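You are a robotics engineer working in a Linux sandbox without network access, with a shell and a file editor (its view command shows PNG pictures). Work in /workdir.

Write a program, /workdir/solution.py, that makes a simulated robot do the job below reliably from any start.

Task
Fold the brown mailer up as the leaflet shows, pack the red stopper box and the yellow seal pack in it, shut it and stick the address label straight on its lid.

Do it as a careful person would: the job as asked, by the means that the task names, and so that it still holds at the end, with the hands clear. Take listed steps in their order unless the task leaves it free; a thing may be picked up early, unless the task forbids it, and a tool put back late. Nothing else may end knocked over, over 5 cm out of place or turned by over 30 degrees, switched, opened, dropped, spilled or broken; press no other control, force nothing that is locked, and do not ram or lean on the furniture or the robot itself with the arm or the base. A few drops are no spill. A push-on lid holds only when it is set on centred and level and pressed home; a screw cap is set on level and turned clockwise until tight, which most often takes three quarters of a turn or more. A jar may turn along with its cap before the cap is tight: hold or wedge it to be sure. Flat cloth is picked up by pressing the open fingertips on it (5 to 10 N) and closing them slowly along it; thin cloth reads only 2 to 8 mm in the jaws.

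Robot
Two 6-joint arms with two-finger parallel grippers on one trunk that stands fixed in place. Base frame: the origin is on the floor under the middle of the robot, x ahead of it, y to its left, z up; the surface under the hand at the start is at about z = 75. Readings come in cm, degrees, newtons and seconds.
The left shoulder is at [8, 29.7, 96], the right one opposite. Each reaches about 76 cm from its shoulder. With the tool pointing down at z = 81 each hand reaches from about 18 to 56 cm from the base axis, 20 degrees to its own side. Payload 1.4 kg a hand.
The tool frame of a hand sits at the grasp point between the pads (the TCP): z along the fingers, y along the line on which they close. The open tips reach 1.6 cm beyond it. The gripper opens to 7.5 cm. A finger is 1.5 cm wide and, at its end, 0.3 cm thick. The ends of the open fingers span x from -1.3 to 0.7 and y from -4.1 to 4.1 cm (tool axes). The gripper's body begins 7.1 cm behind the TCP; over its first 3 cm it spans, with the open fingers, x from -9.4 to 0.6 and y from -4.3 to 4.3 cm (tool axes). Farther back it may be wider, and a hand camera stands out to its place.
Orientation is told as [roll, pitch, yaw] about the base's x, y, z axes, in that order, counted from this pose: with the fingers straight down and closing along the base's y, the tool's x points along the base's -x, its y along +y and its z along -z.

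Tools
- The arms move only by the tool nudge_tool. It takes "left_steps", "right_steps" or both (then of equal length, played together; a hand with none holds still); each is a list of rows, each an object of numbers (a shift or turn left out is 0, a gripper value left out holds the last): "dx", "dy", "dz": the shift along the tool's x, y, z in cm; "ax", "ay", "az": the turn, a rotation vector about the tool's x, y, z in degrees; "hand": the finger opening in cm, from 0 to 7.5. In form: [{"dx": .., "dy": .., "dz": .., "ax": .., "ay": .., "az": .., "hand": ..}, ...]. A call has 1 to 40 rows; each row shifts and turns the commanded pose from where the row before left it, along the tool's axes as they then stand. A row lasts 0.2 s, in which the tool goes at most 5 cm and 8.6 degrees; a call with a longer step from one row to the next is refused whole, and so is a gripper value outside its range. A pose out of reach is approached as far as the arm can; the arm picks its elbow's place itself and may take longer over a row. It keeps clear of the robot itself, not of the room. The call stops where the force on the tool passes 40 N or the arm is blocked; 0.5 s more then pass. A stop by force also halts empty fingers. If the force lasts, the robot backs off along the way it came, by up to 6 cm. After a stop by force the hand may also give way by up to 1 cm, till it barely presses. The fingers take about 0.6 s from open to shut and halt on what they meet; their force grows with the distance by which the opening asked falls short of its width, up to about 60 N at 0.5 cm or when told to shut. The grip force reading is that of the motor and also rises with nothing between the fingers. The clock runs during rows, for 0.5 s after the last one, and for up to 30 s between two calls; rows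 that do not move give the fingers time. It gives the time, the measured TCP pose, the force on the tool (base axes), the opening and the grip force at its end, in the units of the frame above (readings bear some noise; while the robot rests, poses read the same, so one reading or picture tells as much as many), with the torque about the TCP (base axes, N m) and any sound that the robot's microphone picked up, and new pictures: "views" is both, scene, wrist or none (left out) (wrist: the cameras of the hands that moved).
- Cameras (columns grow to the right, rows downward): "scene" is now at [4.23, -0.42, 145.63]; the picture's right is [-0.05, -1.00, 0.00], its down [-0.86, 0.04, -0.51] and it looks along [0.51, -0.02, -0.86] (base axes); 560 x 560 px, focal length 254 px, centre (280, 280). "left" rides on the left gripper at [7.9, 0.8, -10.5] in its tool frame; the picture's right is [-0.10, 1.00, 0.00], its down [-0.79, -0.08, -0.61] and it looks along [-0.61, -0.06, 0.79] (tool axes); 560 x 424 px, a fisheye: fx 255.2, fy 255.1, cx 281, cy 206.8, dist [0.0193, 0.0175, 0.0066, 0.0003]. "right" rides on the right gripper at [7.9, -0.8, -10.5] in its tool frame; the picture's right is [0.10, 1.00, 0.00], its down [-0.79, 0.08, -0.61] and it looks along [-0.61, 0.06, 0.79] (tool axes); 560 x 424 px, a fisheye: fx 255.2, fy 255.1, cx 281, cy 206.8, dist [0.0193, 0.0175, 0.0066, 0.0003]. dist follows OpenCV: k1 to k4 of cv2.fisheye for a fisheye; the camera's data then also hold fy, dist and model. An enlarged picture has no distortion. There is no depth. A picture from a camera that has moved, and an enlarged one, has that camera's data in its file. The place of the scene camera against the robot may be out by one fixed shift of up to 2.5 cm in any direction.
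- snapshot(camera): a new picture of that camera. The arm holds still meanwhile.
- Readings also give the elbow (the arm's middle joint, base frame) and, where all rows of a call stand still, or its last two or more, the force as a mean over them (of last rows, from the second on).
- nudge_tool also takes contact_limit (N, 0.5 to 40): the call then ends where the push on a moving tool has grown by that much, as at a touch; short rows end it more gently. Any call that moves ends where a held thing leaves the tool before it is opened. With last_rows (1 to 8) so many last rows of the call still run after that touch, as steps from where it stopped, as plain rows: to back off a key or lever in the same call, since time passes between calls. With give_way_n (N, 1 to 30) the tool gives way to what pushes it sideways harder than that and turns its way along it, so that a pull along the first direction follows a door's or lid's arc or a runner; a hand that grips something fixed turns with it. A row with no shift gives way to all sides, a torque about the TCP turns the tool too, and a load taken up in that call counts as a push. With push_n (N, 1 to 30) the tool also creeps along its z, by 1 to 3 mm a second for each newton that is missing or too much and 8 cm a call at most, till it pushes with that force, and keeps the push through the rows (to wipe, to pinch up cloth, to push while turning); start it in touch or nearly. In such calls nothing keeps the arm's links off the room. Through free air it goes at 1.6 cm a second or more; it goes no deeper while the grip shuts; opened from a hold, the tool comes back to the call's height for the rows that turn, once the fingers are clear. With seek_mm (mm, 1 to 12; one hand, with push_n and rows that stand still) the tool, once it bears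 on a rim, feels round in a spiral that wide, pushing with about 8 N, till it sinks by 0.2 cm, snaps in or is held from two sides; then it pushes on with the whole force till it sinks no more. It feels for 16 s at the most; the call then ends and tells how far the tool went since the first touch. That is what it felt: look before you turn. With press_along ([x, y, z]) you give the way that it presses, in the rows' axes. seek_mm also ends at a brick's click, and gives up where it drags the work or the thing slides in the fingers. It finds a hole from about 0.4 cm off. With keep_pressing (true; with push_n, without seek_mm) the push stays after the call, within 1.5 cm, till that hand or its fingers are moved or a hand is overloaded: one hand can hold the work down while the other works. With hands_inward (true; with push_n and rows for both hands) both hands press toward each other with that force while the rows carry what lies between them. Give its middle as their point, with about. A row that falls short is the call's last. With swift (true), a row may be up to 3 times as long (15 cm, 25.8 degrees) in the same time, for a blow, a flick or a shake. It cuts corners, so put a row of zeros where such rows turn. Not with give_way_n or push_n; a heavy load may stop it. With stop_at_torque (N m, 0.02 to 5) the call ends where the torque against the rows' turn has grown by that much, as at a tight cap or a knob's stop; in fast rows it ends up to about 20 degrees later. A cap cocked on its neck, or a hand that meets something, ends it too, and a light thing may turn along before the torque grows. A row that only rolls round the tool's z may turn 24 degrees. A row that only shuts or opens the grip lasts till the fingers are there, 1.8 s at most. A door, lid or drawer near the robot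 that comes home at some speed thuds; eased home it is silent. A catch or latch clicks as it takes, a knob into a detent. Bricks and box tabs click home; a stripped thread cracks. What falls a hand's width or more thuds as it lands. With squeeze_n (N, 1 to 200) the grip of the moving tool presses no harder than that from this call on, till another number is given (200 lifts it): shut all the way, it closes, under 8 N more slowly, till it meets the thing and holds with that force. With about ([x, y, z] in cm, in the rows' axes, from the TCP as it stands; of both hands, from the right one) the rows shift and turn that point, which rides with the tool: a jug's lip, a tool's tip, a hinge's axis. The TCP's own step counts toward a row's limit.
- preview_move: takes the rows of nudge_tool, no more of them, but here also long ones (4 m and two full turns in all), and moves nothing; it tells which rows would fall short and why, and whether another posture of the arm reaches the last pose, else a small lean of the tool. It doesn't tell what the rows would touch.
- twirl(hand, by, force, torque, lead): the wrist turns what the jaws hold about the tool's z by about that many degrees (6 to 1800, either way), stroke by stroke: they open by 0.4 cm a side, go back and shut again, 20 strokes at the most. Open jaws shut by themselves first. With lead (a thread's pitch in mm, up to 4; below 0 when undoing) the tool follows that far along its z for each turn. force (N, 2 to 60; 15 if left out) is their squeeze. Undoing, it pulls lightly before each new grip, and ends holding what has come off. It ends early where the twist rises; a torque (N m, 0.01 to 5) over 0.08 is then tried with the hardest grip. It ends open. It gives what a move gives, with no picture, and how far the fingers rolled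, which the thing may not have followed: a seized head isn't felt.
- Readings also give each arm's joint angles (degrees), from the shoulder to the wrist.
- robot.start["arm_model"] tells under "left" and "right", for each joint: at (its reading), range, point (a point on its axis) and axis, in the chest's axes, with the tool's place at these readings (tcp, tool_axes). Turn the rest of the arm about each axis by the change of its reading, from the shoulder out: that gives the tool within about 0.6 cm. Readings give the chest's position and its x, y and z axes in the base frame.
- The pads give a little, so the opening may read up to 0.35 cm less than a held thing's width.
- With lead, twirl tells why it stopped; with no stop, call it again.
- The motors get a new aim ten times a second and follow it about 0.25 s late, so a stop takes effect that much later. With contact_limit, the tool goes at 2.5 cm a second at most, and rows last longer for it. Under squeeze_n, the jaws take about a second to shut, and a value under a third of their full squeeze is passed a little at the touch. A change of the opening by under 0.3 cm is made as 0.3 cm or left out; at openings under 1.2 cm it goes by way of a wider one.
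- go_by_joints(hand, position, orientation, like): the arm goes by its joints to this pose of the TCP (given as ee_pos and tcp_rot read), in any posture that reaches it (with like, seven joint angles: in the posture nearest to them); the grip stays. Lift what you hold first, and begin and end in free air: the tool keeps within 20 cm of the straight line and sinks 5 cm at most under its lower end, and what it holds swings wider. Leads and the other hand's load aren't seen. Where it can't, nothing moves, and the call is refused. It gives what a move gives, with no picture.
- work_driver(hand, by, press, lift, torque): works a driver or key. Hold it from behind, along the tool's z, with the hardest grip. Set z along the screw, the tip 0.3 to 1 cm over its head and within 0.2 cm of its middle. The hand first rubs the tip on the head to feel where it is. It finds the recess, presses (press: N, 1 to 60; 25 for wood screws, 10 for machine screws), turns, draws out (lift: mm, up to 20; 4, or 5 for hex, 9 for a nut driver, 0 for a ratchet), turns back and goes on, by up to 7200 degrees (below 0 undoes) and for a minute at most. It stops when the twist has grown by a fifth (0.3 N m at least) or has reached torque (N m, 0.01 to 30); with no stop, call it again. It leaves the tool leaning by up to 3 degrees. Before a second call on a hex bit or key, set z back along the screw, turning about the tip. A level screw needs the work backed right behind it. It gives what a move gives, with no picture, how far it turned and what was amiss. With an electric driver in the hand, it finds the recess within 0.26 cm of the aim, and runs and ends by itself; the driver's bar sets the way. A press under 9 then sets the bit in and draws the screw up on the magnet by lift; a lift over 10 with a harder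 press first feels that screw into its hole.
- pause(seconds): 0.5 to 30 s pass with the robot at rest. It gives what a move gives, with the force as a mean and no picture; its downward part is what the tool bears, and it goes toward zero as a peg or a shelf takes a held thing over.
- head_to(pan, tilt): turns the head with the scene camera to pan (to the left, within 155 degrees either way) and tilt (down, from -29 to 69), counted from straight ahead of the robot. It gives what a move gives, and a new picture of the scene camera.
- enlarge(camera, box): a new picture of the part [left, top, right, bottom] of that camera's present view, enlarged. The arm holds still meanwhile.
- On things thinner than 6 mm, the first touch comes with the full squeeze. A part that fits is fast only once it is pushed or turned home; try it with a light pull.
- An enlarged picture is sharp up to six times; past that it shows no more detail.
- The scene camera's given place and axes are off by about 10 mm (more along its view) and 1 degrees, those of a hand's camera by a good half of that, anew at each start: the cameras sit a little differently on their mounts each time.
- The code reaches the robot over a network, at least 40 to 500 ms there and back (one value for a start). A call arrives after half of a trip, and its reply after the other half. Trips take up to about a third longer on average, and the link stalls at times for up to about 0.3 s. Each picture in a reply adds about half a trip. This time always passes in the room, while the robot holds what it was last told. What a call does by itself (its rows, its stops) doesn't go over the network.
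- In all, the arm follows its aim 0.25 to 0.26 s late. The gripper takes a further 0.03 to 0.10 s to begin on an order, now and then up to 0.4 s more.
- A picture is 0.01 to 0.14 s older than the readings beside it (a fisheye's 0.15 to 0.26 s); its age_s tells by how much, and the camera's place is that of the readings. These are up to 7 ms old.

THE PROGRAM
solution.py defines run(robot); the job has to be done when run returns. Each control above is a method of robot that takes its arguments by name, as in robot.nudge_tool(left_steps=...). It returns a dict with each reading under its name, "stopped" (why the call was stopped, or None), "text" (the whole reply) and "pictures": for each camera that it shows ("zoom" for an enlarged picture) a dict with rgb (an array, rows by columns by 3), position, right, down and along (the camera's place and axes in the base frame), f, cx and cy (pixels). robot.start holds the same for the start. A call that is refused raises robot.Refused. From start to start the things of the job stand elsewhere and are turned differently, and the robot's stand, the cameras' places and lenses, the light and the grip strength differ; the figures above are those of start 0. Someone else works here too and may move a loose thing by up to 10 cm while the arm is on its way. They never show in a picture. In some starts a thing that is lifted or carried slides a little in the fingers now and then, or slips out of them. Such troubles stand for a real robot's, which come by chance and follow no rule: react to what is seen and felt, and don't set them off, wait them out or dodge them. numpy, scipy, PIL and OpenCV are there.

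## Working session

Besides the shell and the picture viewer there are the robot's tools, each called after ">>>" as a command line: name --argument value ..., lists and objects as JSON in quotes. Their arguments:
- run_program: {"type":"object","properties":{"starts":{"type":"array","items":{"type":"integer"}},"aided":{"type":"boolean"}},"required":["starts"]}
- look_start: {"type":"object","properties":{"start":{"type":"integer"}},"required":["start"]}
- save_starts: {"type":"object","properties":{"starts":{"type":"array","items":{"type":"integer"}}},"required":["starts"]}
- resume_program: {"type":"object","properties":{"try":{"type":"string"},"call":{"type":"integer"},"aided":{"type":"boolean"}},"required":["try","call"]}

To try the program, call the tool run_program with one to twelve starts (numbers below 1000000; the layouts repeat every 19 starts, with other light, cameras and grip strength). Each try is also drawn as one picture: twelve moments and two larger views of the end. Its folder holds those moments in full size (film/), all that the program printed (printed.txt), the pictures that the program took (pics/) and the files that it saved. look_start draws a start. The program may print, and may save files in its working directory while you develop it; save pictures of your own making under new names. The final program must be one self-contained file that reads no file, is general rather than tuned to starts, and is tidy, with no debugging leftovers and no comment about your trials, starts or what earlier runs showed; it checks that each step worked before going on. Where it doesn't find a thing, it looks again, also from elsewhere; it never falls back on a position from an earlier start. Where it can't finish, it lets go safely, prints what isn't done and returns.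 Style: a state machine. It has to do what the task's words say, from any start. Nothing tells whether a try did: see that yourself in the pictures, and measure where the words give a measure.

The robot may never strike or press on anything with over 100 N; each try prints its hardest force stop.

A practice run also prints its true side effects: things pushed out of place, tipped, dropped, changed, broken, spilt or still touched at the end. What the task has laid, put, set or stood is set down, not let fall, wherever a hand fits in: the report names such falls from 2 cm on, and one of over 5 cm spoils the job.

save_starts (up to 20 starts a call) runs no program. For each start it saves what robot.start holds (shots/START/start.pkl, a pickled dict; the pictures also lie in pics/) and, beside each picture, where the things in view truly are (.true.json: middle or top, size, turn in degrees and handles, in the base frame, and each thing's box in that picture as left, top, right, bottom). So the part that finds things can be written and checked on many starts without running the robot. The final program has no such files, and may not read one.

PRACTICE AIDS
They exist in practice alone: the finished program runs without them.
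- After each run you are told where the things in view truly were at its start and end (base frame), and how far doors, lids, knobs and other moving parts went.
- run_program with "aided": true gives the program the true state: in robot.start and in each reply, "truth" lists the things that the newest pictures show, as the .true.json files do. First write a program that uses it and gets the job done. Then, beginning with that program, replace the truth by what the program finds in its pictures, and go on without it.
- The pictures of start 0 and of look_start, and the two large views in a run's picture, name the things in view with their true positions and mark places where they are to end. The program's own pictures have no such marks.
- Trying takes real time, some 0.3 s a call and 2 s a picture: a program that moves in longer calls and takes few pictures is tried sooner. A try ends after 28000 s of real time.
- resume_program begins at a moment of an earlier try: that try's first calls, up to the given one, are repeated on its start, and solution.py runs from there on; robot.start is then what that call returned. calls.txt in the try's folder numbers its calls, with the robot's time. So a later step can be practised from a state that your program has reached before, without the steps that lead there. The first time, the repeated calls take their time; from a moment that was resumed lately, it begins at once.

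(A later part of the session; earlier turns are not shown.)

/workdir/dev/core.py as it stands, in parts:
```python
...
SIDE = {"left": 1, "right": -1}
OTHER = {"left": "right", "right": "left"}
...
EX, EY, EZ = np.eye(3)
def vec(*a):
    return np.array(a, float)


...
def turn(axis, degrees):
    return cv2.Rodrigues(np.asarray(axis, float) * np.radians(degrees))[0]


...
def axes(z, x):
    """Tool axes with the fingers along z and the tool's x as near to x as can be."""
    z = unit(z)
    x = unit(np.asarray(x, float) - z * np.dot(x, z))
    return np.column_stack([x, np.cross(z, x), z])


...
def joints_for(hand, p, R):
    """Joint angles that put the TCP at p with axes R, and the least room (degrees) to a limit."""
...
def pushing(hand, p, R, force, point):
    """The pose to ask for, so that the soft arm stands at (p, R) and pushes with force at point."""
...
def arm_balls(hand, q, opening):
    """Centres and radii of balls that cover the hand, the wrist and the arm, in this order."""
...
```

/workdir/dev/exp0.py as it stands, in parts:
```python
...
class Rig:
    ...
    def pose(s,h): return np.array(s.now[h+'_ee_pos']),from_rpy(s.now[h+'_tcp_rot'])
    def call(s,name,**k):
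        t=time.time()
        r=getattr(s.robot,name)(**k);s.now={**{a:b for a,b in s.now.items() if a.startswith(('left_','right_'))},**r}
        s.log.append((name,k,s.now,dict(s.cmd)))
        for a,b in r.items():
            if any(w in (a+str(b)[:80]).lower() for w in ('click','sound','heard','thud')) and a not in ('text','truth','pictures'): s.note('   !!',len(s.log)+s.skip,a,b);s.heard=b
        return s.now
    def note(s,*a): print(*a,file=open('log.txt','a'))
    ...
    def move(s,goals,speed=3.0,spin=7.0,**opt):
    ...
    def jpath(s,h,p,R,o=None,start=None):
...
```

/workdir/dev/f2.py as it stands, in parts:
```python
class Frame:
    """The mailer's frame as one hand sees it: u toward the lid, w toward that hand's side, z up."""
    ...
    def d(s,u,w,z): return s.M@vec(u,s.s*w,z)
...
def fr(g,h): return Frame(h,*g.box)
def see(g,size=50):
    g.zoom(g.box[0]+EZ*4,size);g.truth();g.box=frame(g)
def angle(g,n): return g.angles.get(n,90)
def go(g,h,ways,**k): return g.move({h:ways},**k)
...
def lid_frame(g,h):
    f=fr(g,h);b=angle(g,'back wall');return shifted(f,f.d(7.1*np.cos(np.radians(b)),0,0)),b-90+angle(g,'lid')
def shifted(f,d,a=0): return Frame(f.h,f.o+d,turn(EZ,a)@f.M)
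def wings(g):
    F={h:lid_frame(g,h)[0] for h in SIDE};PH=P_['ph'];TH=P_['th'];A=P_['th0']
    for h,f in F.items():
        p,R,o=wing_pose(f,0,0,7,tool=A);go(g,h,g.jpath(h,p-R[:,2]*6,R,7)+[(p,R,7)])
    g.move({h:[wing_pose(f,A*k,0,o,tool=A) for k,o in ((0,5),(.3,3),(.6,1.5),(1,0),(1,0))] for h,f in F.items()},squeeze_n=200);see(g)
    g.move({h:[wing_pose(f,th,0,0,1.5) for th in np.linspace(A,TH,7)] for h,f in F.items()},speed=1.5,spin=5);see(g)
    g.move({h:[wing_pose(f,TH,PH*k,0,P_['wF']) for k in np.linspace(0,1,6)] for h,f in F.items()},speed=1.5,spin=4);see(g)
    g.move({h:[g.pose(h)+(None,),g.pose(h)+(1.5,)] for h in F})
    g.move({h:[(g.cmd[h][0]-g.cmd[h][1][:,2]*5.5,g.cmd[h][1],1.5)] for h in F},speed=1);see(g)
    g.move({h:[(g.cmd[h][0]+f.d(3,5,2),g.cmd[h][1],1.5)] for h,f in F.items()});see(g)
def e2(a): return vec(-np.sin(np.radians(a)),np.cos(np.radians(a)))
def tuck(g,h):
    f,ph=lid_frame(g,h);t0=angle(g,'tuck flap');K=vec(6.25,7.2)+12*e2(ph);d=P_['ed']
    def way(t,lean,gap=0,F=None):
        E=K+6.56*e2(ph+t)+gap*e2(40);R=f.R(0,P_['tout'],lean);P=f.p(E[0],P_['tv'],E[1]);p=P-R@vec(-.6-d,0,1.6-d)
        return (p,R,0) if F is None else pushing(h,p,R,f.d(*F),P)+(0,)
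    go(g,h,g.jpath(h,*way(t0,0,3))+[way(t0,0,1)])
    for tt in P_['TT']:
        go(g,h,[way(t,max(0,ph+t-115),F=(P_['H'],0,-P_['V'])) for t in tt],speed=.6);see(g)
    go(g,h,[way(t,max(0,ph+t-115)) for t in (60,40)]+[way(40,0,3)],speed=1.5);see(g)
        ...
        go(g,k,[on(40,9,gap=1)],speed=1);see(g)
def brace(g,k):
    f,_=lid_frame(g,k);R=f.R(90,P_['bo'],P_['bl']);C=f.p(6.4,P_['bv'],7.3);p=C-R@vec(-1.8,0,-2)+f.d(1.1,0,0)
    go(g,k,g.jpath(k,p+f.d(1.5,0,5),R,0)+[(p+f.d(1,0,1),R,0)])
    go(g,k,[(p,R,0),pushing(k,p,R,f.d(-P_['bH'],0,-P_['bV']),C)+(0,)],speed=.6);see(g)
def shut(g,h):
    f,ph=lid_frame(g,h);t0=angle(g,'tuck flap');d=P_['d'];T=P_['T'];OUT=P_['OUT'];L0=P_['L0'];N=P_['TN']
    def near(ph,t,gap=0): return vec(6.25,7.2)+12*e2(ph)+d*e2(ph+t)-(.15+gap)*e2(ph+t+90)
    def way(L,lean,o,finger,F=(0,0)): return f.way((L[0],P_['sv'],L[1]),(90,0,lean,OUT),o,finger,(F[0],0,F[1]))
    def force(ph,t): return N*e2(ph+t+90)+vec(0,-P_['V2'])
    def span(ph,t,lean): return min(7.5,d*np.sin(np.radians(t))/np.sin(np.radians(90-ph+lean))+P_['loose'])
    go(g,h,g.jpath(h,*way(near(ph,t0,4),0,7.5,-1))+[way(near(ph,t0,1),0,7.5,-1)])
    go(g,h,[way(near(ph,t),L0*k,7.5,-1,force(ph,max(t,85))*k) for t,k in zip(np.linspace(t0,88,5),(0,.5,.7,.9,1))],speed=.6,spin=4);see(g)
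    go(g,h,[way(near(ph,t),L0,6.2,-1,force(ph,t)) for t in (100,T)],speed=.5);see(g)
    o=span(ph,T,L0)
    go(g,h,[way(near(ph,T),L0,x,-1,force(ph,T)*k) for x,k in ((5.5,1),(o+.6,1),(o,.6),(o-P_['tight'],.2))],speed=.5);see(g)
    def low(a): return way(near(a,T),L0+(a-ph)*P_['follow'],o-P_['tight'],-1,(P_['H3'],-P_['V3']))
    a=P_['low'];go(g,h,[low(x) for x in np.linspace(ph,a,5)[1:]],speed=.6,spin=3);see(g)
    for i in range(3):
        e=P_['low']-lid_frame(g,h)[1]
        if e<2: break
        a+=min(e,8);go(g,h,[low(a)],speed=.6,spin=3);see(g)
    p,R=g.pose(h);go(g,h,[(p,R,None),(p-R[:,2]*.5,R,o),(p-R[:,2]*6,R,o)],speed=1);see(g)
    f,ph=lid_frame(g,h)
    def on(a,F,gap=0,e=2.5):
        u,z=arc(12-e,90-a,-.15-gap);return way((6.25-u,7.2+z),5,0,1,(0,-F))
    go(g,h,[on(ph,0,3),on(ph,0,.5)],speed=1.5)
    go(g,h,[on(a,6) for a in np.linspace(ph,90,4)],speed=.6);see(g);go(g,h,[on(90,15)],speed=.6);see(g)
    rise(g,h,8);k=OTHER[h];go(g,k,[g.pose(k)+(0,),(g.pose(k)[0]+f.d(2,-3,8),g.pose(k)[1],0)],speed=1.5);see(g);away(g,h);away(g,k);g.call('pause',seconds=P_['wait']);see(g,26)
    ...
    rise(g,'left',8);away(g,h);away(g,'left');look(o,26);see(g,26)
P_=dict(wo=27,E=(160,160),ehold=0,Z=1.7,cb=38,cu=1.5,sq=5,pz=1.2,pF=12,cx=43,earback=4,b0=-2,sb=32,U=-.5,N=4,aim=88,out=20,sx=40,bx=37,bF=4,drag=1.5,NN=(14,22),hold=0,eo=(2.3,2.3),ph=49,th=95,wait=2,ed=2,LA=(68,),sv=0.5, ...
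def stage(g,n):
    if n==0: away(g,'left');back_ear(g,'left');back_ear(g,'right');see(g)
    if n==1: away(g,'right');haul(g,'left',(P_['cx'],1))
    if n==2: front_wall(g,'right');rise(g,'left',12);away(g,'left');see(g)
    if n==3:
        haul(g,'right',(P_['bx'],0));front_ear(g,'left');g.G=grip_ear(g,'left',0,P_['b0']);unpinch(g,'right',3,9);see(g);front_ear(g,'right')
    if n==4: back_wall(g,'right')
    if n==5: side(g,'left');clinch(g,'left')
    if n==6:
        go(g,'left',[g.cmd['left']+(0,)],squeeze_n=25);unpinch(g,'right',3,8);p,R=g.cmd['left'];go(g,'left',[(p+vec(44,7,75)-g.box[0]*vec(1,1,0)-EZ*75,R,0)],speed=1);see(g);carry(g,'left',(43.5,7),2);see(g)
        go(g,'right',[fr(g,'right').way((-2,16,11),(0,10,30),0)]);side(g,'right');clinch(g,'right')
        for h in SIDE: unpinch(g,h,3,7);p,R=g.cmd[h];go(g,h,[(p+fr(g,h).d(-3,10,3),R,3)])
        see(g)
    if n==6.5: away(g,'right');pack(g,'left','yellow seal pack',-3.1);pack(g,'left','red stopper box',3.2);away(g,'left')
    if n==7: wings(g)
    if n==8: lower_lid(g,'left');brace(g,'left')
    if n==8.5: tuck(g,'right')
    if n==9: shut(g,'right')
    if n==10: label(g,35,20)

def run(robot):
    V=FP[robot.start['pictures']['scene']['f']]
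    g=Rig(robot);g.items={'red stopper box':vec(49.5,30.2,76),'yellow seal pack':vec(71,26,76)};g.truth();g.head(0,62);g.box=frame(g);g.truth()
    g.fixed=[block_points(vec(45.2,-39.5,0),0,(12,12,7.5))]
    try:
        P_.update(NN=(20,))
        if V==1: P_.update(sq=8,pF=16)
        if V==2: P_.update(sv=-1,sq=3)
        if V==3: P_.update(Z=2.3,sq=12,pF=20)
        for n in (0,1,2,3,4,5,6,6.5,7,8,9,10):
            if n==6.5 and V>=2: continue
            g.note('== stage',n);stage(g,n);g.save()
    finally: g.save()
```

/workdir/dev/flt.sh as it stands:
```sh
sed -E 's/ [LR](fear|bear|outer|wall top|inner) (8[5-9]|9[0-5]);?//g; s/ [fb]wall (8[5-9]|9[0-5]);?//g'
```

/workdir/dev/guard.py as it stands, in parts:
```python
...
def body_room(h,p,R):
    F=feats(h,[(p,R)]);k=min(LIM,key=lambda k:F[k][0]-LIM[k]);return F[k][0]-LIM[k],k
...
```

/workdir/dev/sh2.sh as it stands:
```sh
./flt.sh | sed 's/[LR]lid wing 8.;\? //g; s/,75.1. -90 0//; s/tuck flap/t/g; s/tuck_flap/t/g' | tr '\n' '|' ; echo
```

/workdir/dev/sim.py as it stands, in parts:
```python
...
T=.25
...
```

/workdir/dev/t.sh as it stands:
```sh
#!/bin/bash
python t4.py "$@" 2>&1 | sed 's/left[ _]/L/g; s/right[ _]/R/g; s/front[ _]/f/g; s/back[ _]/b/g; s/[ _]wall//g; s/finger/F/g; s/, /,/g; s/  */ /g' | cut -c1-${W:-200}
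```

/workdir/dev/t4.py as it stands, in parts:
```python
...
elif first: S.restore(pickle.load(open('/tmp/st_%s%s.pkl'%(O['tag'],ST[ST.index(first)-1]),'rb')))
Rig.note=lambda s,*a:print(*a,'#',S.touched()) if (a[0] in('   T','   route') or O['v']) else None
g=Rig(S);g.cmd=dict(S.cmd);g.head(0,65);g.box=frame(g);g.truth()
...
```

```bash
cd /workdir/dev
python - <<'E'
from core import *
exec(open('exp0.py').read());exec(open('f2.py').read())
from guard import body_room
def tp(f,ph,t,sg,k):
    K=vec(6.25,7.2)+12*e2(ph);d=e2(ph+t);P=K+4.7*d
    D=f.d(d[0],0,d[1]);z=-np.cos(np.radians(sg))*f.d(0,1,0)-np.sin(np.radians(sg))*D
    return f.p(P[0],6.5,P[1]),axes(z,k*(D*np.cos(np.radians(sg))-f.d(0,1,0)*np.sin(np.radians(sg))))
for h in SIDE:
  for k in (1,-1):
    for sg in (10,20,30,45,60,75):
        o=[]
        for c,yaw in (((41,0),0),((43,7),0),((46,8),-6),((43,9),5),((46,0),0)):
            f=Frame(h,vec(*c,75),turn(EZ,yaw));r=[];low=[];own=[]
            for t in (-5,20,45,70,88):
                p,R=tp(f,38,t,sg,k);q,room=joints_for(h,p,R);r.append(room);C,rad=arm_balls(h,q,0);low.append((C[:,2]-rad).min()-75);own.append(body_room(h,p,R)[0])
            p,R=tp(f,33,0,sg,k);r.append(joints_for(h,p-R[:,2]*5,R)[1])
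            o.append('%3.0f/%d %4.1f %4.1f'%(min(r),np.argmin(r),min(low),min(own)))
        print(h,k,sg,' | '.join(o))
E
```

```text
left 1 10 -27/4  5.1  7.4 | -49/4  5.1  9.4 | -101/4  3.6  8.4 | -46/4  5.1  7.8 | -19/4  5.1 12.4
left 1 20 -42/4  4.2  5.0 | -54/4  4.2  6.8 | -61/4  2.8  9.9 | -55/4  4.2  4.8 | -33/4  4.2  9.8
left 1 30 -53/4  3.5  2.1 | -60/4  3.1  3.8 | -58/4  1.9  9.2 | -63/4  3.3  1.9 | -42/4  3.5  6.9
left 1 45 -65/4  1.5 -1.8 | -69/4  0.9 -0.3 | -62/4  0.2  5.1 | -73/4  1.0 -2.1 | -53/4  1.4  3.0
left 1 60 -73/4 -0.9 -4.7 | -76/4 -1.1 -3.6 | -67/4 -1.5  1.3 | -80/4 -1.0 -5.2 | -61/4 -0.9 -0.1
left 1 75 -78/4 -3.1 -6.3 | -81/4 -2.9 -5.7 | -72/4 -2.9 -1.5 | -85/4 -2.9 -6.9 | -67/4 -3.0 -1.9
left -1 10 -47/4  4.2 -0.3 | -62/4  2.1  1.1 | -96/4 -1.5  6.7 | -62/4  2.8 -0.7 | -36/4  4.0  4.3
left -1 20 -58/4  2.0 -2.7 | -67/4  0.8 -1.5 | -71/4 -1.2  4.1 | -70/4  1.1 -3.2 | -47/4  1.9  1.9
left -1 30 -64/4  0.3 -4.6 | -72/4 -0.5 -3.6 | -68/4 -1.6  1.4 | -75/4 -0.2 -5.2 | -53/4  0.2 -0.1
left -1 45 -68/4 -1.8 -6.4 | -75/4 -2.1 -5.8 | -70/4 -2.7 -1.5 | -78/4 -2.0 -7.0 | -58/4 -1.9 -2.1
left -1 60 -69/4 -3.5 -7.0 | -76/4 -3.4 -6.5 | -71/4 -3.6 -3.1 | -79/4 -3.4 -7.3 | -60/4 -3.4 -2.9
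left -1 75 -69/4 -4.9 -6.8 | -76/4 -4.5 -6.2 | -71/4 -4.2 -3.4 | -78/4 -4.6 -6.5 | -60/4 -4.6 -2.7
right 1 10 -27/4  5.1  7.4 | -13/4  5.1  9.4 | -17/0  5.1 10.7 | -10/4  5.1 10.9 | -19/4  5.1 12.4
right 1 20 -42/4  4.2  5.0 | -27/4  4.2  7.4 | -22/4  4.2  8.1 | -24/4  4.2  9.1 | -33/4  4.2  9.8
right 1 30 -53/4  3.5  2.1 | -38/4  3.5  4.6 | -33/4  3.5  5.4 | -34/4  3.5  6.6 | -42/4  3.5  6.9
right 1 45 -65/4  1.5 -1.8 | -50/4  1.8  0.9 | -44/4  1.9  1.9 | -46/4  1.7  2.7 | -53/4  1.4  3.0
right 1 60 -73/4 -0.9 -4.7 | -58/4 -0.9 -1.9 | -52/4 -0.9 -0.5 | -54/4 -0.8 -0.4 | -61/4 -0.9 -0.1
right 1 75 -78/4 -3.1 -6.3 | -64/4 -3.3 -3.6 | -58/4 -3.5 -1.8 | -59/4 -3.1 -2.4 | -67/4 -3.0 -1.9
right -1 10 -47/4  4.2 -0.3 | -31/4  4.3  2.2 | -25/4  4.3  3.2 | -27/4  4.3  4.1 | -36/4  4.0  4.3
right -1 20 -58/4  2.0 -2.7 | -41/4  2.4 -0.1 | -34/4  2.6  1.1 | -37/4  2.3  1.7 | -47/4  1.9  1.9
right -1 30 -64/4  0.3 -4.6 | -47/4  0.6 -1.9 | -40/4  0.7 -0.5 | -43/4  0.5 -0.3 | -53/4  0.2 -0.1
right -1 45 -68/4 -1.8 -6.4 | -51/4 -1.7 -3.7 | -44/4 -1.7 -2.1 | -48/4 -1.8 -2.5 | -58/4 -1.9 -2.1
right -1 60 -69/4 -3.5 -7.0 | -53/4 -3.6 -4.5 | -46/4 -3.7 -2.5 | -50/4 -3.5 -3.7 | -60/4 -3.4 -2.9
right -1 75 -69/4 -4.9 -6.8 | -54/4 -5.0 -4.4 | -48/4 -5.2 -2.1 | -51/4 -4.8 -3.9 | -60/4 -4.6 -2.7
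```

```bash
cd /workdir/dev; python - <<'E'
from core import *
exec(open('exp0.py').read());exec(open('f2.py').read())
from guard import body_room
def tp(f,ph,t,sg,k):
    K=vec(6.25,7.2)+12*e2(ph);d=e2(ph+t);P=K+4.7*d
    D=f.d(d[0],0,d[1]);z=-np.cos(np.radians(sg))*f.d(0,1,0)-np.sin(np.radians(sg))*D
    return f.p(P[0],6.5,P[1]),axes(z,k*(D*np.cos(np.radians(sg))-f.d(0,1,0)*np.sin(np.radians(sg))))
for h in SIDE:
  for k in (1,-1):
    for sg in (0,15,30,45,60,90):
        o=[]
        for c,yaw in (((43,7),0),((46,8),-6),((43,9),5),((46,0),0),((49,4),0)):
            f=Frame(h,vec(*c,75),turn(EZ,yaw));ok=[]
            for t in range(-10,110,5):
                p,R=tp(f,35,t,sg,k);q,room=joints_for(h,p,R)
                if room>3 and body_room(h,p,R)[0]>1: ok.append(t)
            o.append('%4d..%3d'%(min(ok),max(ok)) if ok else '    -    ')
        print(h,k,sg,' | '.join(o))
f=Frame('right',vec(43,7,75),np.eye(3))
for t in range(0,100,15): print(t,np.round(joints_for('right',*tp(f,35,t,15,1))[0]),np.round(joints_for('right',*tp(f,35,t,90,1))[0]))
E
```

```text
left 1 0     -     |     -     |     -     |   35..105 |     -    
left 1 15  -10.. 50 |  -10.. 55 |  -10.. 45 |   -5.. 55 |  -10.. 55
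left 1 30  -10.. 45 |  -10.. 50 |  -10.. 45 |  -10.. 45 |  -10.. 50
left 1 45  -10.. 40 |  -10.. 45 |  -10.. 40 |  -10.. 45 |  -10.. 45
left 1 60  -10.. 40 |  -10.. 45 |  -10.. 35 |  -10.. 45 |  -10.. 45
left 1 90  -10.. 40 |  -10.. 45 |   20.. 40 |   25.. 45 |  -10.. 45
left -1 0     -     |     -     |     -     |  -10.. 35 |     -    
left -1 15  -10.. 40 |  -10.. 50 |  -10.. 40 |  -10.. 45 |  -10.. 45
left -1 30  -10.. 40 |  -10.. 45 |  -10.. 35 |  -10.. 45 |  -10.. 45
left -1 45  -10.. 35 |  -10.. 45 |  -10.. 30 |  -10.. 45 |  -10.. 45
left -1 60  -10.. 40 |  -10.. 45 |  -10.. 35 |  -10.. 45 |  -10.. 45
left -1 90  -10.. 50 |  -10.. 45 |  -10.. 50 |  -10.. 50 |  -10.. 50
right 1 0   35..105 |   35..105 |   35..105 |   35..105 |   35..105
right 1 15   20.. 50 |   20.. 55 |   15.. 55 |   -5.. 55 |   10.. 60
right 1 30    5.. 45 |   15.. 50 |    0.. 50 |  -10.. 45 |  -10.. 55
right 1 45    5.. 45 |   15.. 45 |  -10.. 45 |  -10.. 45 |  -10.. 50
right 1 60   15.. 45 |   25.. 50 |    0.. 45 |  -10.. 45 |  -10.. 50
right 1 90   40.. 50 |   45.. 50 |   35.. 50 |   25.. 45 |   30.. 50
right -1 0  -10.. 35 |  -10.. 40 |  -10.. 45 |  -10.. 35 |  -10.. 55
right -1 15  -10.. 40 |  -10.. 45 |  -10.. 45 |  -10.. 45 |  -10.. 45
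right -1 30  -10.. 45 |  -10.. 45 |  -10.. 45 |  -10.. 45 |  -10.. 45
right -1 45  -10.. 45 |  -10.. 50 |  -10.. 45 |  -10.. 45 |  -10.. 45
right -1 60  -10.. 50 |  -10.. 50 |  -10.. 50 |  -10.. 45 |  -10.. 50
right -1 90  -10.. 50 |  -10.. 55 |  -10.. 50 |  -10.. 50 |  -10.. 55
0 [ 22.  28. 129. -44.  32. 124.] [ 47.  13. 104.  38. 115. 132.]
15 [ 22.  30. 133. -56.  35. 115.] [ 52.   8. 120.  16. 127. 130.]
30 [ 23.  33. 135. -67.  37. 106.] [ 57.   9. 135. -13. 139. 123.]
45 [ 23.  37. 136. -79.  38.  96.] [ 60.  22. 145. -57. 148. 106.]
60 [ 23.  42. 135. -89.  38.  87.] [  60.   47.  143. -110.  150.   81.]
75 [ 23.  47. 133. -99.  37.  77.] [  58.   68.  130. -142.  143.   61.]
90 [  22.   52.  130. -107.   36.   68.] [  54.   83.  113. -155.  132.   52.]
```

```bash
cd /workdir/dev; python - <<'E'
s=open('f2.py').read()
a=s.index('def tuck(g,h):');b=s.index('def brace(g,k):')
s=s[:a]+'''def blade(f,h,ph,t,lean,d,gap=0,F=None):
    E=vec(6.25,7.2)+12*e2(ph)+6.56*e2(ph+t)+gap*e2(45+lean);R=f.R(0,P_['tout'],lean);P=f.p(E[0],P_['tv'],E[1]);p=P-R@vec(-.6-d,0,1.6-d)
    return (p,R,0) if F is None else pushing(h,p,R,f.d(F[0],0,F[1]),P)+(0,)
def edge_force(ph,t,ML):
    N=26*min(1,t/14)/6.56;C=np.clip((N*(6.56+12*np.cos(np.radians(t)))-ML)/(12*np.sin(np.radians(max(t,1)))),0,P_['Cmax'])
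    return N*e2(ph+t+90)-C*e2(ph+t)
def tuck(g,h):
    f,ph=lid_frame(g,h);t0=angle(g,'tuck flap');d=P_['ed']
    go(g,h,g.jpath(h,*blade(f,h,ph,t0,0,d,3))+[blade(f,h,ph,t0,0,d,.5)])
    for W in P_['TT']:
        go(g,h,[blade(f,h,a,t,max(0,a+t-118),d,F=edge_force(a,t,ML)) for a,t,ML in W],speed=.6);see(g)
    go(g,h,[blade(f,h,45,t,max(0,45+t-118),d) for t in (80,60,45)]+[blade(f,h,45,45,0,d,2)],speed=1.5);see(g)
def on_lid(f,a,r,F=(0,0),gap=0):
    L=vec(6.25,7.2)+r*e2(a)+(.3+gap)*e2(a-90);return f.way((L[0],P_['lv'],L[1]),(90,P_['bo'],np.interp(a,(25,55),(P_['ll'],0))),0,F=(F[0],0,F[1]))
def lid_force(a,r,M): N=M/r;return N*e2(a+90)-.45*N*e2(a)*min(1,(90-a)/30)
def lower_lid(g,k):
    f,ph=lid_frame(g,k);r=P_['lr']
    go(g,k,g.jpath(k,*on_lid(f,ph,r+1,gap=4))+[on_lid(f,ph,r+1,gap=1)])
    for A in P_['LA']:
        go(g,k,[on_lid(f,a,r,lid_force(a,r,np.interp(a,(ph,55),(5,40)))) for a in np.linspace(ph,A,5)],speed=.8);see(g)
        go(g,k,[on_lid(f,A,r),on_lid(f,45,r,gap=1.5)],speed=1);see(g)
def shut2(g,h):
    k=OTHER[h];fk,ph=lid_frame(g,k);r=P_['r2'];A=P_['A2'];d=P_['ed2'];T=P_['T2']
    p,R=g.pose(k);go(g,k,[(p,R,0),(p+fk.d(1,0,5),R,0),on_lid(fk,ph,r,gap=2)],speed=1.5);see(g);fk,ph=lid_frame(g,k)
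    go(g,k,[on_lid(fk,ph,r),on_lid(fk,A,r,lid_force(A,r,P_['M2']))],speed=.6);see(g);f,ph=lid_frame(g,h);t0=angle(g,'tuck flap')
    def way(t): return blade(f,h,ph,t,max(0,ph+t-118),d,F=edge_force(ph,max(t,80),30)*(t-t0)/(T-t0))
    go(g,h,[way(t) for t in np.linspace(t0,T,6)],speed=.8,spin=4);see(g)
    fk=lid_frame(g,k)[0]
    go(g,k,[on_lid(fk,a,r,lid_force(a,r,50)) for a in np.linspace(ph,60,3)],speed=.5);see(g)
    go(g,k,[on_lid(fk,a,r,lid_force(a,r,65)) for a in (65,72)],speed=.5);see(g)
    p,R=g.pose(h);go(g,h,[(p+f.d(-1,0,.5),R,0),(p+f.d(-5,-2,3),R,0)],speed=1);see(g)
    go(g,k,[on_lid(fk,a,r,lid_force(a,r,70)) for a in (80,90)]+[on_lid(fk,90,r,(0,-18))],speed=.6);see(g)
    go(g,k,[on_lid(fk,90,r),on_lid(fk,90,r,gap=6)],speed=1.5);g.call('pause',seconds=2);see(g)
'''+s[b:]
s=s.replace("ph=49,","ph=56,lv=3,ll=-12,lr=8,Cmax=14,r2=7,A2=46,M2=28,T2=113,ed2=1.2,").replace("TT=((0,15,30),(45,60),(75,))","TT=(((50,3,0),(54,10,25),(56,16,35)),((56,30,35),(54,45,30),(50,65,25)),((46,85,20),(44,100,20)))").replace("tv=1,","tv=-2,")
s=s.replace("if n==9: shut(g,'right')","if n==9: (shut2 if P_['v2'] else shut)(g,'right')").replace("P_=dict(","P_=dict(v2=1,").replace("6.5,7,8,9,10","6.5,7,8,8.5,9,10")
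open('f2.py','w').write(s)
E
time W=300 ./t.sh f2.py 7 9 tag=p c='(43,7)' yaw=0 load=.1 muc=.5 az=90 el=0 size=36 cols=6 | bash sh2.sh
```

```text
 T 1 M [43.0,7.0; # |== stage 7 t 1| T 5 M [43.3,7.1; Llid wing 19; Rlid wing 19 # LFa|Llid_wing 44,RFa|Rlid_wing 45| T 7 M [43.1,6.9; lid 1; t -6; Llid wing 94; Rlid wing 95 # LFa|Llid_wing 36,RFa|Rlid_wing 55,RFb|t 2,LFb|t 1| T 9 M [43.9,7.1,75.6] -91 4; lid 50; t -9; Llid wing 97; Rlid wing 93 # LFb|t 3,RFb|t 2,LFa|Llid_wing 33,RFa|Rlid_wing 45,Rcam|table 24| T 12 M [43.8,7.1,75.1] -92 0; lid 41; # Rcam|table 23,LFb|t 3,LFa|Llid_wing 30,RFa|Rlid_wing 20,Lcam|table 35,!GUARD right|fore-deck| T 14 M [43.8,7.1,75.1] -92 0; lid 41; # Rcam|table 6,!GUARD left|link-upper 2|== stage 8 t 23| route 3 0 0.6 # | T 17 M [43.8,7.1,75.1] -92 0; lid 80; # LFa|lid 8| T 19 M [43.8,7.1,75.1] -92 0; lid 67; # LFa|lid 7| T 22 M [43.8,7.1,75.1] -92 0; lid 65; # bwall|LFb 10|== stage 8.5 t 39| route 4 0 0.3 # | T 25 M [45.7,6.2,75.4] -79 3; lid 65; t 33; # bwall|LFb 11,RFb|t 11| T 27 M [45.6,6.3,75.1] -80 0; lid 65; t 50; # bwall|LFb 9,RFb|t 9| T 29 M [45.6,6.3,75.1] -80 0; lid 65; t 78; # bwall|LFb 9,RFb|t 5| T 31 M [45.2,6.3,75.1] -80 0; lid 63; t 37; # bwall|LFb 9,RFb|t 5,RFa|t 2|== stage 9 t 58| T 33 M [41.8,5.7,76.3] -70 11; lid 62; t 37; # bwall|LFb 9,Lbody|Lwall_top 4,LFa|table 6,bwall|LFa 2,!ARMS|b2-b1 16| T 35 M [40.5,5.7,75.1] -65 0; lid 62; t 37; # !ARMS|b2-b1 23,bwall|LFa 4,Lbody|Rbody 8,!ARMS|b2-w1 35,LFa|lid 5| T 37 M [41.0,6.1,75.1] -62 0; lid 74; t 91; # !ARMS|b2-w1 30,LFa|lid 7,Lbody|Rbody 9,!ARMS|b2-b1 41,RFa|t 8,RFb|t 1,| T 39 M [41.0,6.1,75.1] -62 0; lid 74; t 91; # Rcam|table 21,LFa|lid 10,RFa|t 5| T 41 M [41.0,6.1,75.1] -62 0; lid 74; t 91; # Rcam|table 22,LFa|lid 17,RFa|t 5| T 43 M [41.0,6.1,75.1] -62 0; lid 84; t 47; # Rcam|table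 43,LFa|lid 21,RFa|t 6,!GUARD right|cam-deck 48| T 45 M [41.0,6.1,75.1] -62 0; lid 88; t 44; # LFa|lid 20| T 48 M [41.0,6.1,75.1] -62 0; lid 74; t 47; # LFa|lid 19|
real	1m8.303s
user	1m1.919s
sys	0m0.299s
```

```bash
cd /workdir/dev; python - <<'E'
s=open('f2.py').read()
a=s.index('def on_lid(');b=s.index('def shut(g,h):')
s=s[:a]+'''def on_lid(f,a,r,F=(0,0),gap=0):
    L=vec(6.25,7.2)+r*e2(a)+(.15+gap)*e2(a-90);R=f.R(0,P_['lo'],0);P=f.p(L[0],P_['lv'],L[1]);p=P-R@vec(.5,0,1.6)
    return pushing(f.h,p,R,f.d(F[0],0,F[1]),P)+(0,)
def lid_felt(g,f):
    p,R=g.pose(f.h);u,_,z=f.M.T@(p+R@vec(.5,0,1.6)-f.o);return np.degrees(np.arctan2(6.25-u,z-7.2))+1
def lid_force(a,r,M): N=M/r;return N*e2(a+90)-.45*N*e2(a)*min(1,(90-a)/30)
def push_lid(g,f,a0,A,r,M):
    go(g,f.h,[on_lid(f,a,r,lid_force(a,r,m)) for a,m in zip(np.linspace(a0,A,4),(0,M/2,M*.8,M))],speed=.8)
    for i in range(3):
        e=A-lid_felt(g,f)
        if e<2.5: break
        M+=e*.0175*r*r/.45;go(g,f.h,[on_lid(f,A,r,lid_force(A,r,M))],speed=.5)
    g.note('   T felt %.0f M %.0f'%(lid_felt(g,f),M));return M
def lower_lid(g,k):
    f,ph=lid_frame(g,k);r=P_['lr']
    go(g,k,g.jpath(k,*on_lid(f,ph,r,gap=4))+[on_lid(f,ph,r,gap=1)])
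    for A in P_['LA']:
        push_lid(g,f,ph,A,r,20);see(g)
        go(g,k,[on_lid(f,A,r),on_lid(f,45,r,gap=1.5)],speed=1);see(g)
def brace(g,k):
    f,_=lid_frame(g,k);R=f.R(0,P_['bo'],P_['bl']);C=f.p(6.4,P_['bv'],7.3);p=C-R@vec(.6,0,-1.4)
    go(g,k,[(p+f.d(1,0,5),R,0),(p+f.d(1.5,0,.5),R,0)],speed=1.5)
    go(g,k,[(p,R,0),pushing(k,p,R,f.d(-P_['bH'],0,-P_['bV']),C)+(0,)],speed=.6);see(g)
def shut2(g,h):
    k=OTHER[h];fk,ph=lid_frame(g,k);r=P_['r2'];A=P_['A2'];d=P_['ed2'];T=P_['T2']
    p,R=g.pose(k);go(g,k,[(p+fk.d(.5,0,0),R,0),(p+fk.d(1,0,5),R,0),on_lid(fk,ph,r,gap=2)],speed=1.5);see(g);fk,ph=lid_frame(g,k)
    push_lid(g,fk,ph,max(A,ph+2),r,10);see(g);f,ph=lid_frame(g,h);t0=angle(g,'tuck flap')
    def way(t): return blade(f,h,ph,t,max(0,ph+t-118),d,F=edge_force(ph,max(t,80),30)*(t-t0)/(T-t0))
    go(g,h,[way(t) for t in np.linspace(t0,T,6)],speed=.8,spin=4);see(g)
    fk=lid_frame(g,k)[0]
    go(g,k,[on_lid(fk,a,r,lid_force(a,r,m)) for a,m in ((ph+3,30),(60,45))],speed=.5);see(g)
    go(g,k,[on_lid(fk,a,r,lid_force(a,r,55)) for a in (65,72)],speed=.5);see(g)
    p,R=g.pose(h);go(g,h,[(p+f.d(-1,0,.5),R,0),(p+f.d(-5,-2,3),R,0)],speed=1);see(g)
    go(g,k,[on_lid(fk,a,r,lid_force(a,r,70)) for a in (80,90)]+[on_lid(fk,90,r,(0,-18))],speed=.6);see(g)
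    go(g,k,[on_lid(fk,90,r),on_lid(fk,90,r,gap=6)],speed=1.5);g.call('pause',seconds=2);see(g)
'''+s[b:]
s=s.replace("ph=56,","ph=49,lo=40,").replace("tv=-2,","tv=1,").replace("bo=40,bl=-3,bv=4","bo=42,bl=18,bv=4").replace("LA=(68,)","LA=(64,)")
s=s.replace("f=fr(g,h);b=angle(g,'back wall')","f=fr(g,h);b=angle(g,'back wall')")
open('f2.py','w').write(s)
s=open('t4.py').read()
s=s.replace("a[0] in('   T','   route')","a[0][:4]=='   T' or a[0]=='   route'")
open('t4.py','w').write(s)
E
time W=300 ./t.sh f2.py 7 9 tag=p c='(43,7)' yaw=0 load=.1 muc=.5 az=90 el=0 size=36 cols=6 | bash sh2.sh
```

```text
 T 1 M [43.0,7.0; # |== stage 7 t 1|Traceb(most recent call last):| File "/workdir/dev/t4.py",line 20,in <module>| print('== stage',n,'t %.0f'%S.d.time);stage(g,n);pickle.dump(S.state(),open('/tmp/st_%s%s.pkl'%(O['tag'],n),'wb'))| ~~~~~^^^^^| File "<string>",line 279,in stage| File "<string>",line 146,in wings| File "<string>",line 16,in go| File "<string>",line 48,in move| File "/workdir/dev/t4.py",line 16,in <lambda>| Rig.note=lambda s,*a:print(*a,'#',S.touched()) if (a[0][:4]==' T' or a[0]==' route' or O['v']) else None| ~~~~^^^^|TypeError: 'int' object is not subscriptable|
real	0m4.003s
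user	0m2.659s
sys	0m0.307s
```

```bash
cd /workdir/dev; sed -i "s/a\[0\]\[:4\]=='   T'/str(a[0])[:4]=='   T'/" t4.py; cat > sh2.sh <<'E'
./flt.sh | sed -E 's/[LR]lid wing 8[5-9];? //g; s/,75.1. -90 0//; s/,75.1\] (-[0-9]+) 0/] \1/; s/tuck flap/t/g; s/tuck_flap/t/g; s/ T [0-9]+ M / /; s/ # *$//' | tr '\n' '|' ; echo
E
time W=300 ./t.sh f2.py 7 9 tag=p c='(43,7)' yaw=0 load=.1 muc=.5 az=90 el=0 size=36 cols=6 | bash sh2.sh
```

```text
 [43.0,7.0;|== stage 7 t 1| [43.3,7.1; Llid wing 19; Rlid wing 19 # LFa|Llid_wing 44,RFa|Rlid_wing 45| [43.1,6.9; lid 1; t -6; Llid wing 94; Rlid wing 95 # LFa|Llid_wing 36,RFa|Rlid_wing 55,RFb|t 2,LFb|t 1| [43.4,7.0; lid 49; t -7; Llid wing 95; Rlid wing 95 # LFb|t 2,RFb|t 2,LFa|Llid_wing 44,RFa|Rlid_wing 43| [43.4,7.0; lid 21; Llid wing 47; Rlid wing 47 # LFb|t 2,LFa|Llid_wing 26,RFa|Rlid_wing 31,RFb|t 0| [43.4,7.0; lid 21; Llid wing 47; Rlid wing 47|== stage 8 t 23| route 3 0 0.4| T felt -159 M 276 # LFa|lid 21,bwall|LFa 20,Lstalk|Llid_wing 5| [43.3,7.0; lid 23; Llid wing 50; Rlid wing 47| [36.0,6.1] -73; lid 21; Llid wing 47; Rlid wing 47 # bwall|LFa 23,LFa|lid 6,Lstalk|Llid_wing 5,Lcam|Llid_wing 6| [36.0,6.1] -73; lid 29; Llid wing 43; Rlid wing 40 # Lstalk|Llid_wing 27,RFa|Rlid_wing 2|== stage 8.5 t 50| route 3 0 0.6| [32.4,6.7,82.9] -110 43; lid 19; Llid wing 47; Rlid wing 47 # Lstalk|Llid_wing 31,RFa|Rlid_wing 75,blank|Lbody 7,left3|Louter 2,blank|Lcam 1,Llid_wing|RFb 1,lid| [32.4,6.8,82.8] -113 43; lid 19; Llid wing 47; Rlid wing 47 # blank|Lbody 0,lid|Rbody 0| [32.4,6.8,82.8] -114 43; lid 19; Llid wing 47; Rlid wing 47 # blank|Lbody 0,lid|Rbody 0| [32.5,6.9,82.6] -117 43; lid 18; Llid wing 47; Rlid wing 47 # blank|Lbody 1,lid|Rbody 0|== stage 9 t 68| [33.6,5.6,84.0] -129 55; lid 19; Llid wing 46; Rlid wing 47 # blank|Lbody 1,lid|Rbody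 1,Lbody|Louter 1,Lstalk|Louter 1,blank|LFb 1,blank|LFa 1,Llid_wing|Rbody 1| T felt 77 M 68 # blank|LFa 2,Llid_wing|Rbody 1,blank|LFb 3| [31.9,5.6,83.9] -116 54; lid 18; Llid wing 46; Rlid wing 47| [33.5,5.6,83.3] -137 57; lid 23; Llid wing 111; Rlid wing 47 # blank|LFb 2,Llid_wing|Rbody 15,fwall|RFa 1,LFb|Louter 1,Llid_wing|RFb 2,Llid_wing|RFa 3,Lwall_top| [33.5,5.5,83.4] -138 58; bwall 83; lid 21; Llid wing 111; Rlid wing 47 # Llid_wing|Rbody 25,Lwall_top|RFb 10| [33.7,5.5,83.4] -139 58; bwall 83; lid 17; Llid wing 112; Rlid wing 47 # Llid_wing|Rbody 19,Lwall_top|RFb 8| [32.2,7.7,84.7] -129 62; bwall 83; lid 15; Rlid wing 47 # Llid_wing|Rbody 3,Lwall_top|RFb 4,Llid_wing|RFb 2,Lwall_top|RFa 2| [32.2,7.7,84.7] -129 62; bwall 83; lid 15; Rlid wing 47 # Llid_wing|Rbody 1,Llid_wing|RFb 1,Lwall_top|RFa 2| [32.2,7.5,84.8] -131 63; bwall 83; lid 15; Llid wing 84; Rlid wing 47 # Llid_wing|Rbody 2,Llid_wing|RFb 1,Lwall_top|RFa 4,blank|Lbody 4,blank|LFb 1|
real	0m49.898s
user	0m48.403s
sys	0m0.245s
```

```bash
cd /workdir/dev; python - <<'E'
s=open('f2.py').read()
a=s.index("    g.move({h:[g.pose(h)+(None,),g.pose(h)+(1.5,)] for h in F})");b=s.index('def e2(a)')
s=s[:a]+'''    leave_wing(g,'left')
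def leave_wing(g,h):
    p,R=g.pose(h);go(g,h,[(p,R,None),(p,R,1.5)]);go(g,h,[(p-R[:,2]*5.5,R,1.5)],speed=1)
    go(g,h,[(p-R[:,2]*5.5+fr(g,h).d(3,5,3),R,1.5)]);see(g)
'''+s[b:]
s=s.replace('''    for A in P_['LA']:
        push_lid(g,f,ph,A,r,20);see(g)''','''    go(g,k,[on_lid(f,ph,r,lid_force(ph,r,20))],speed=.6);leave_wing(g,OTHER[k]);f,ph=lid_frame(g,k)
    for A in P_['LA']:
        push_lid(g,f,ph,A,r,25,20);see(g)''').replace("def push_lid(g,f,a0,A,r,M):","def push_lid(g,f,a0,A,r,M,M0=0):").replace("(0,M/2,M*.8,M)","np.linspace(M0,M,4)").replace("if e<2.5: break","if e<2.5 or e>30: break")
open('f2.py','w').write(s)
E
time W=300 ./t.sh f2.py 7 9 tag=p c='(43,7)' yaw=0 load=.1 muc=.5 az=90 el=0 size=36 cols=6 | bash sh2.sh | cut -c1-3000
```

```text
 [43.0,7.0;|== stage 7 t 1| [43.3,7.1; Llid wing 19; Rlid wing 19 # LFa|Llid_wing 44,RFa|Rlid_wing 45| [43.1,6.9; lid 1; t -6; Llid wing 94; Rlid wing 95 # LFa|Llid_wing 36,RFa|Rlid_wing 55,RFb|t 2,LFb|t 1| [43.4,7.0; lid 49; t -7; Llid wing 95; Rlid wing 95 # LFb|t 2,RFb|t 2,LFa|Llid_wing 44,RFa|Rlid_wing 43| [44.6,7.3,75.8] -96 4; lid 49; t -5; # LFb|t 2,LFa|Llid_wing 18,RFa|Rlid_wing 31,RFb|t 2|== stage 8 t 23| route 4 0 0.2| [44.1,7.3] -94; lid 46; # RFb|t 2,RFa|Rlid_wing 31,LFa|lid 5| T felt 65 M 64 # LFa|lid 7| [44.1,7.3] -94; lid 63;| [44.1,7.3] -94; lid 52; # LFa|lid 7| [44.0,7.3,75.5] -94 4; lid 72; # Lcam|lid 6,bwall|LFb 4|== stage 8.5 t 45| route 4 0 0.2| [43.8,7.4] -92; lid 74; # bwall|LFb 5,Lcam|lid 5,RFa|t 2| [43.8,7.4] -92; lid 77; t 6; # bwall|LFb 5,Lcam|lid 3,RFa|t 3| [43.8,7.4] -92; lid 86; t 2; # bwall|LFb 5,RFa|t 4| [43.8,7.4] -92; lid 75; # bwall|LFb 5,RFa|t 3,Lcam|lid 2|== stage 9 t 63| [43.8,7.4] -92; lid 74; # bwall|LFb 5,Lcam|lid 2| T felt 75 M 10 # LFa|lid 3| [43.8,7.4] -92; lid 73;| [50.8,6.6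] -94; lid 84; t 5; # LFa|lid 3,RFa|t 5,RFb|t 1,Rcam|table 44,LFa|t 1| [50.8,6.6] -94; lid 77; t 4; # Rcam|table 44,LFa|t 3,LFa|lid 5| [50.8,6.6] -94; lid 82; t 4; # Rcam|table 44,LFa|lid 6| [50.8,6.6] -94; lid 83; t 4; # Rcam|table 43,LFa|lid 6,!GUARD right|cam-deck 12| [50.8,6.6] -94; lid 88; t 2; # LFa|lid 19| [50.8,6.6] -94; lid 75; t 4; # LFa|lid 19|
real	0m47.124s
user	0m47.121s
sys	0m0.146s
```

```bash
cd /workdir/dev; sed -i "s/R=f.R(0,P_\['bo'\],P_\['bl'\]);C=f.p(6.4,P_\['bv'\],7.3);p=C-R@vec(.6,0,-1.4)/R=f.R(P_['by'],P_['bo'],P_['bl']);C=f.p(6.4,P_['bv'],7.3);p=C-R@vec(.6,-.7*f.s,-1.4)/; s/bo=42,bl=18,bv=4/by=50,bo=40,bl=8,bv=3.5/; s/LA=(64,)/LA=(60,)/" f2.py; time W=300 ./t.sh f2.py 8 9 tag=p c='(43,7)' yaw=0 load=.1 muc=.5 az=90 el=0 size=36 cols=6 | bash sh2.sh | cut -c1-3000
```

```text
 [44.6,7.3,75.8] -96 4; lid 49; t -5;|== stage 8 t 23| route 4 0 0.2| [44.1,7.3] -93; lid 46; # RFb|t 2,RFa|Rlid_wing 32,LFa|lid 4| T felt 61 M 67 # LFa|lid 7| [44.1,7.3] -93; lid 60;| [44.1,7.3] -93; lid 49; # LFa|lid 7| [44.1,7.3] -93; lid 49; # bwall|LFb 5|== stage 8.5 t 46| route 4 0 0.2| [44.1,7.3,75.8] -93 7; lid 48; t 55; # bwall|LFb 5,RFa|t 15,LFb|lid 6| [44.1,7.3] -93; lid 48; t 68; # bwall|LFb 5,LFb|lid 5,RFa|t 6| [44.1,7.3] -93; lid 48; t 97; # bwall|LFb 5,RFa|t 5| [44.1,7.3] -93; lid 46; t 49; # bwall|LFb 5,RFa|t 4|== stage 9 t 64| [44.1,7.3] -93; lid 45; t 49; # bwall|LFb 5| T felt 46 M 10 # LFa|lid 2| [44.1,7.3] -93; lid 45; t 49;| [44.3,7.3] -92; lid 45; t 109; # LFa|lid 3,RFa|t 4,fwall|RFa 6| [44.3,7.3] -92; lid 45; t 109; # fwall|RFa 6,LFa|lid 9,RFa|t 3| [44.3,7.3] -92; lid 45; t 109; # fwall|RFa 7,LFa|lid 12,RFa|t 4| [44.3,7.3] -92; fwall 83; lid 66; t 56; # fwall|RFa 7,LFa|lid 12,RFa|t 4| [44.3,7.3] -92; lid 86; t 47; # LFa|lid 18| [44.3,7.3] -92; lid 73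; t 56; # LFa|lid 18|
real	0m24.322s
user	0m24.268s
sys	0m0.179s
```

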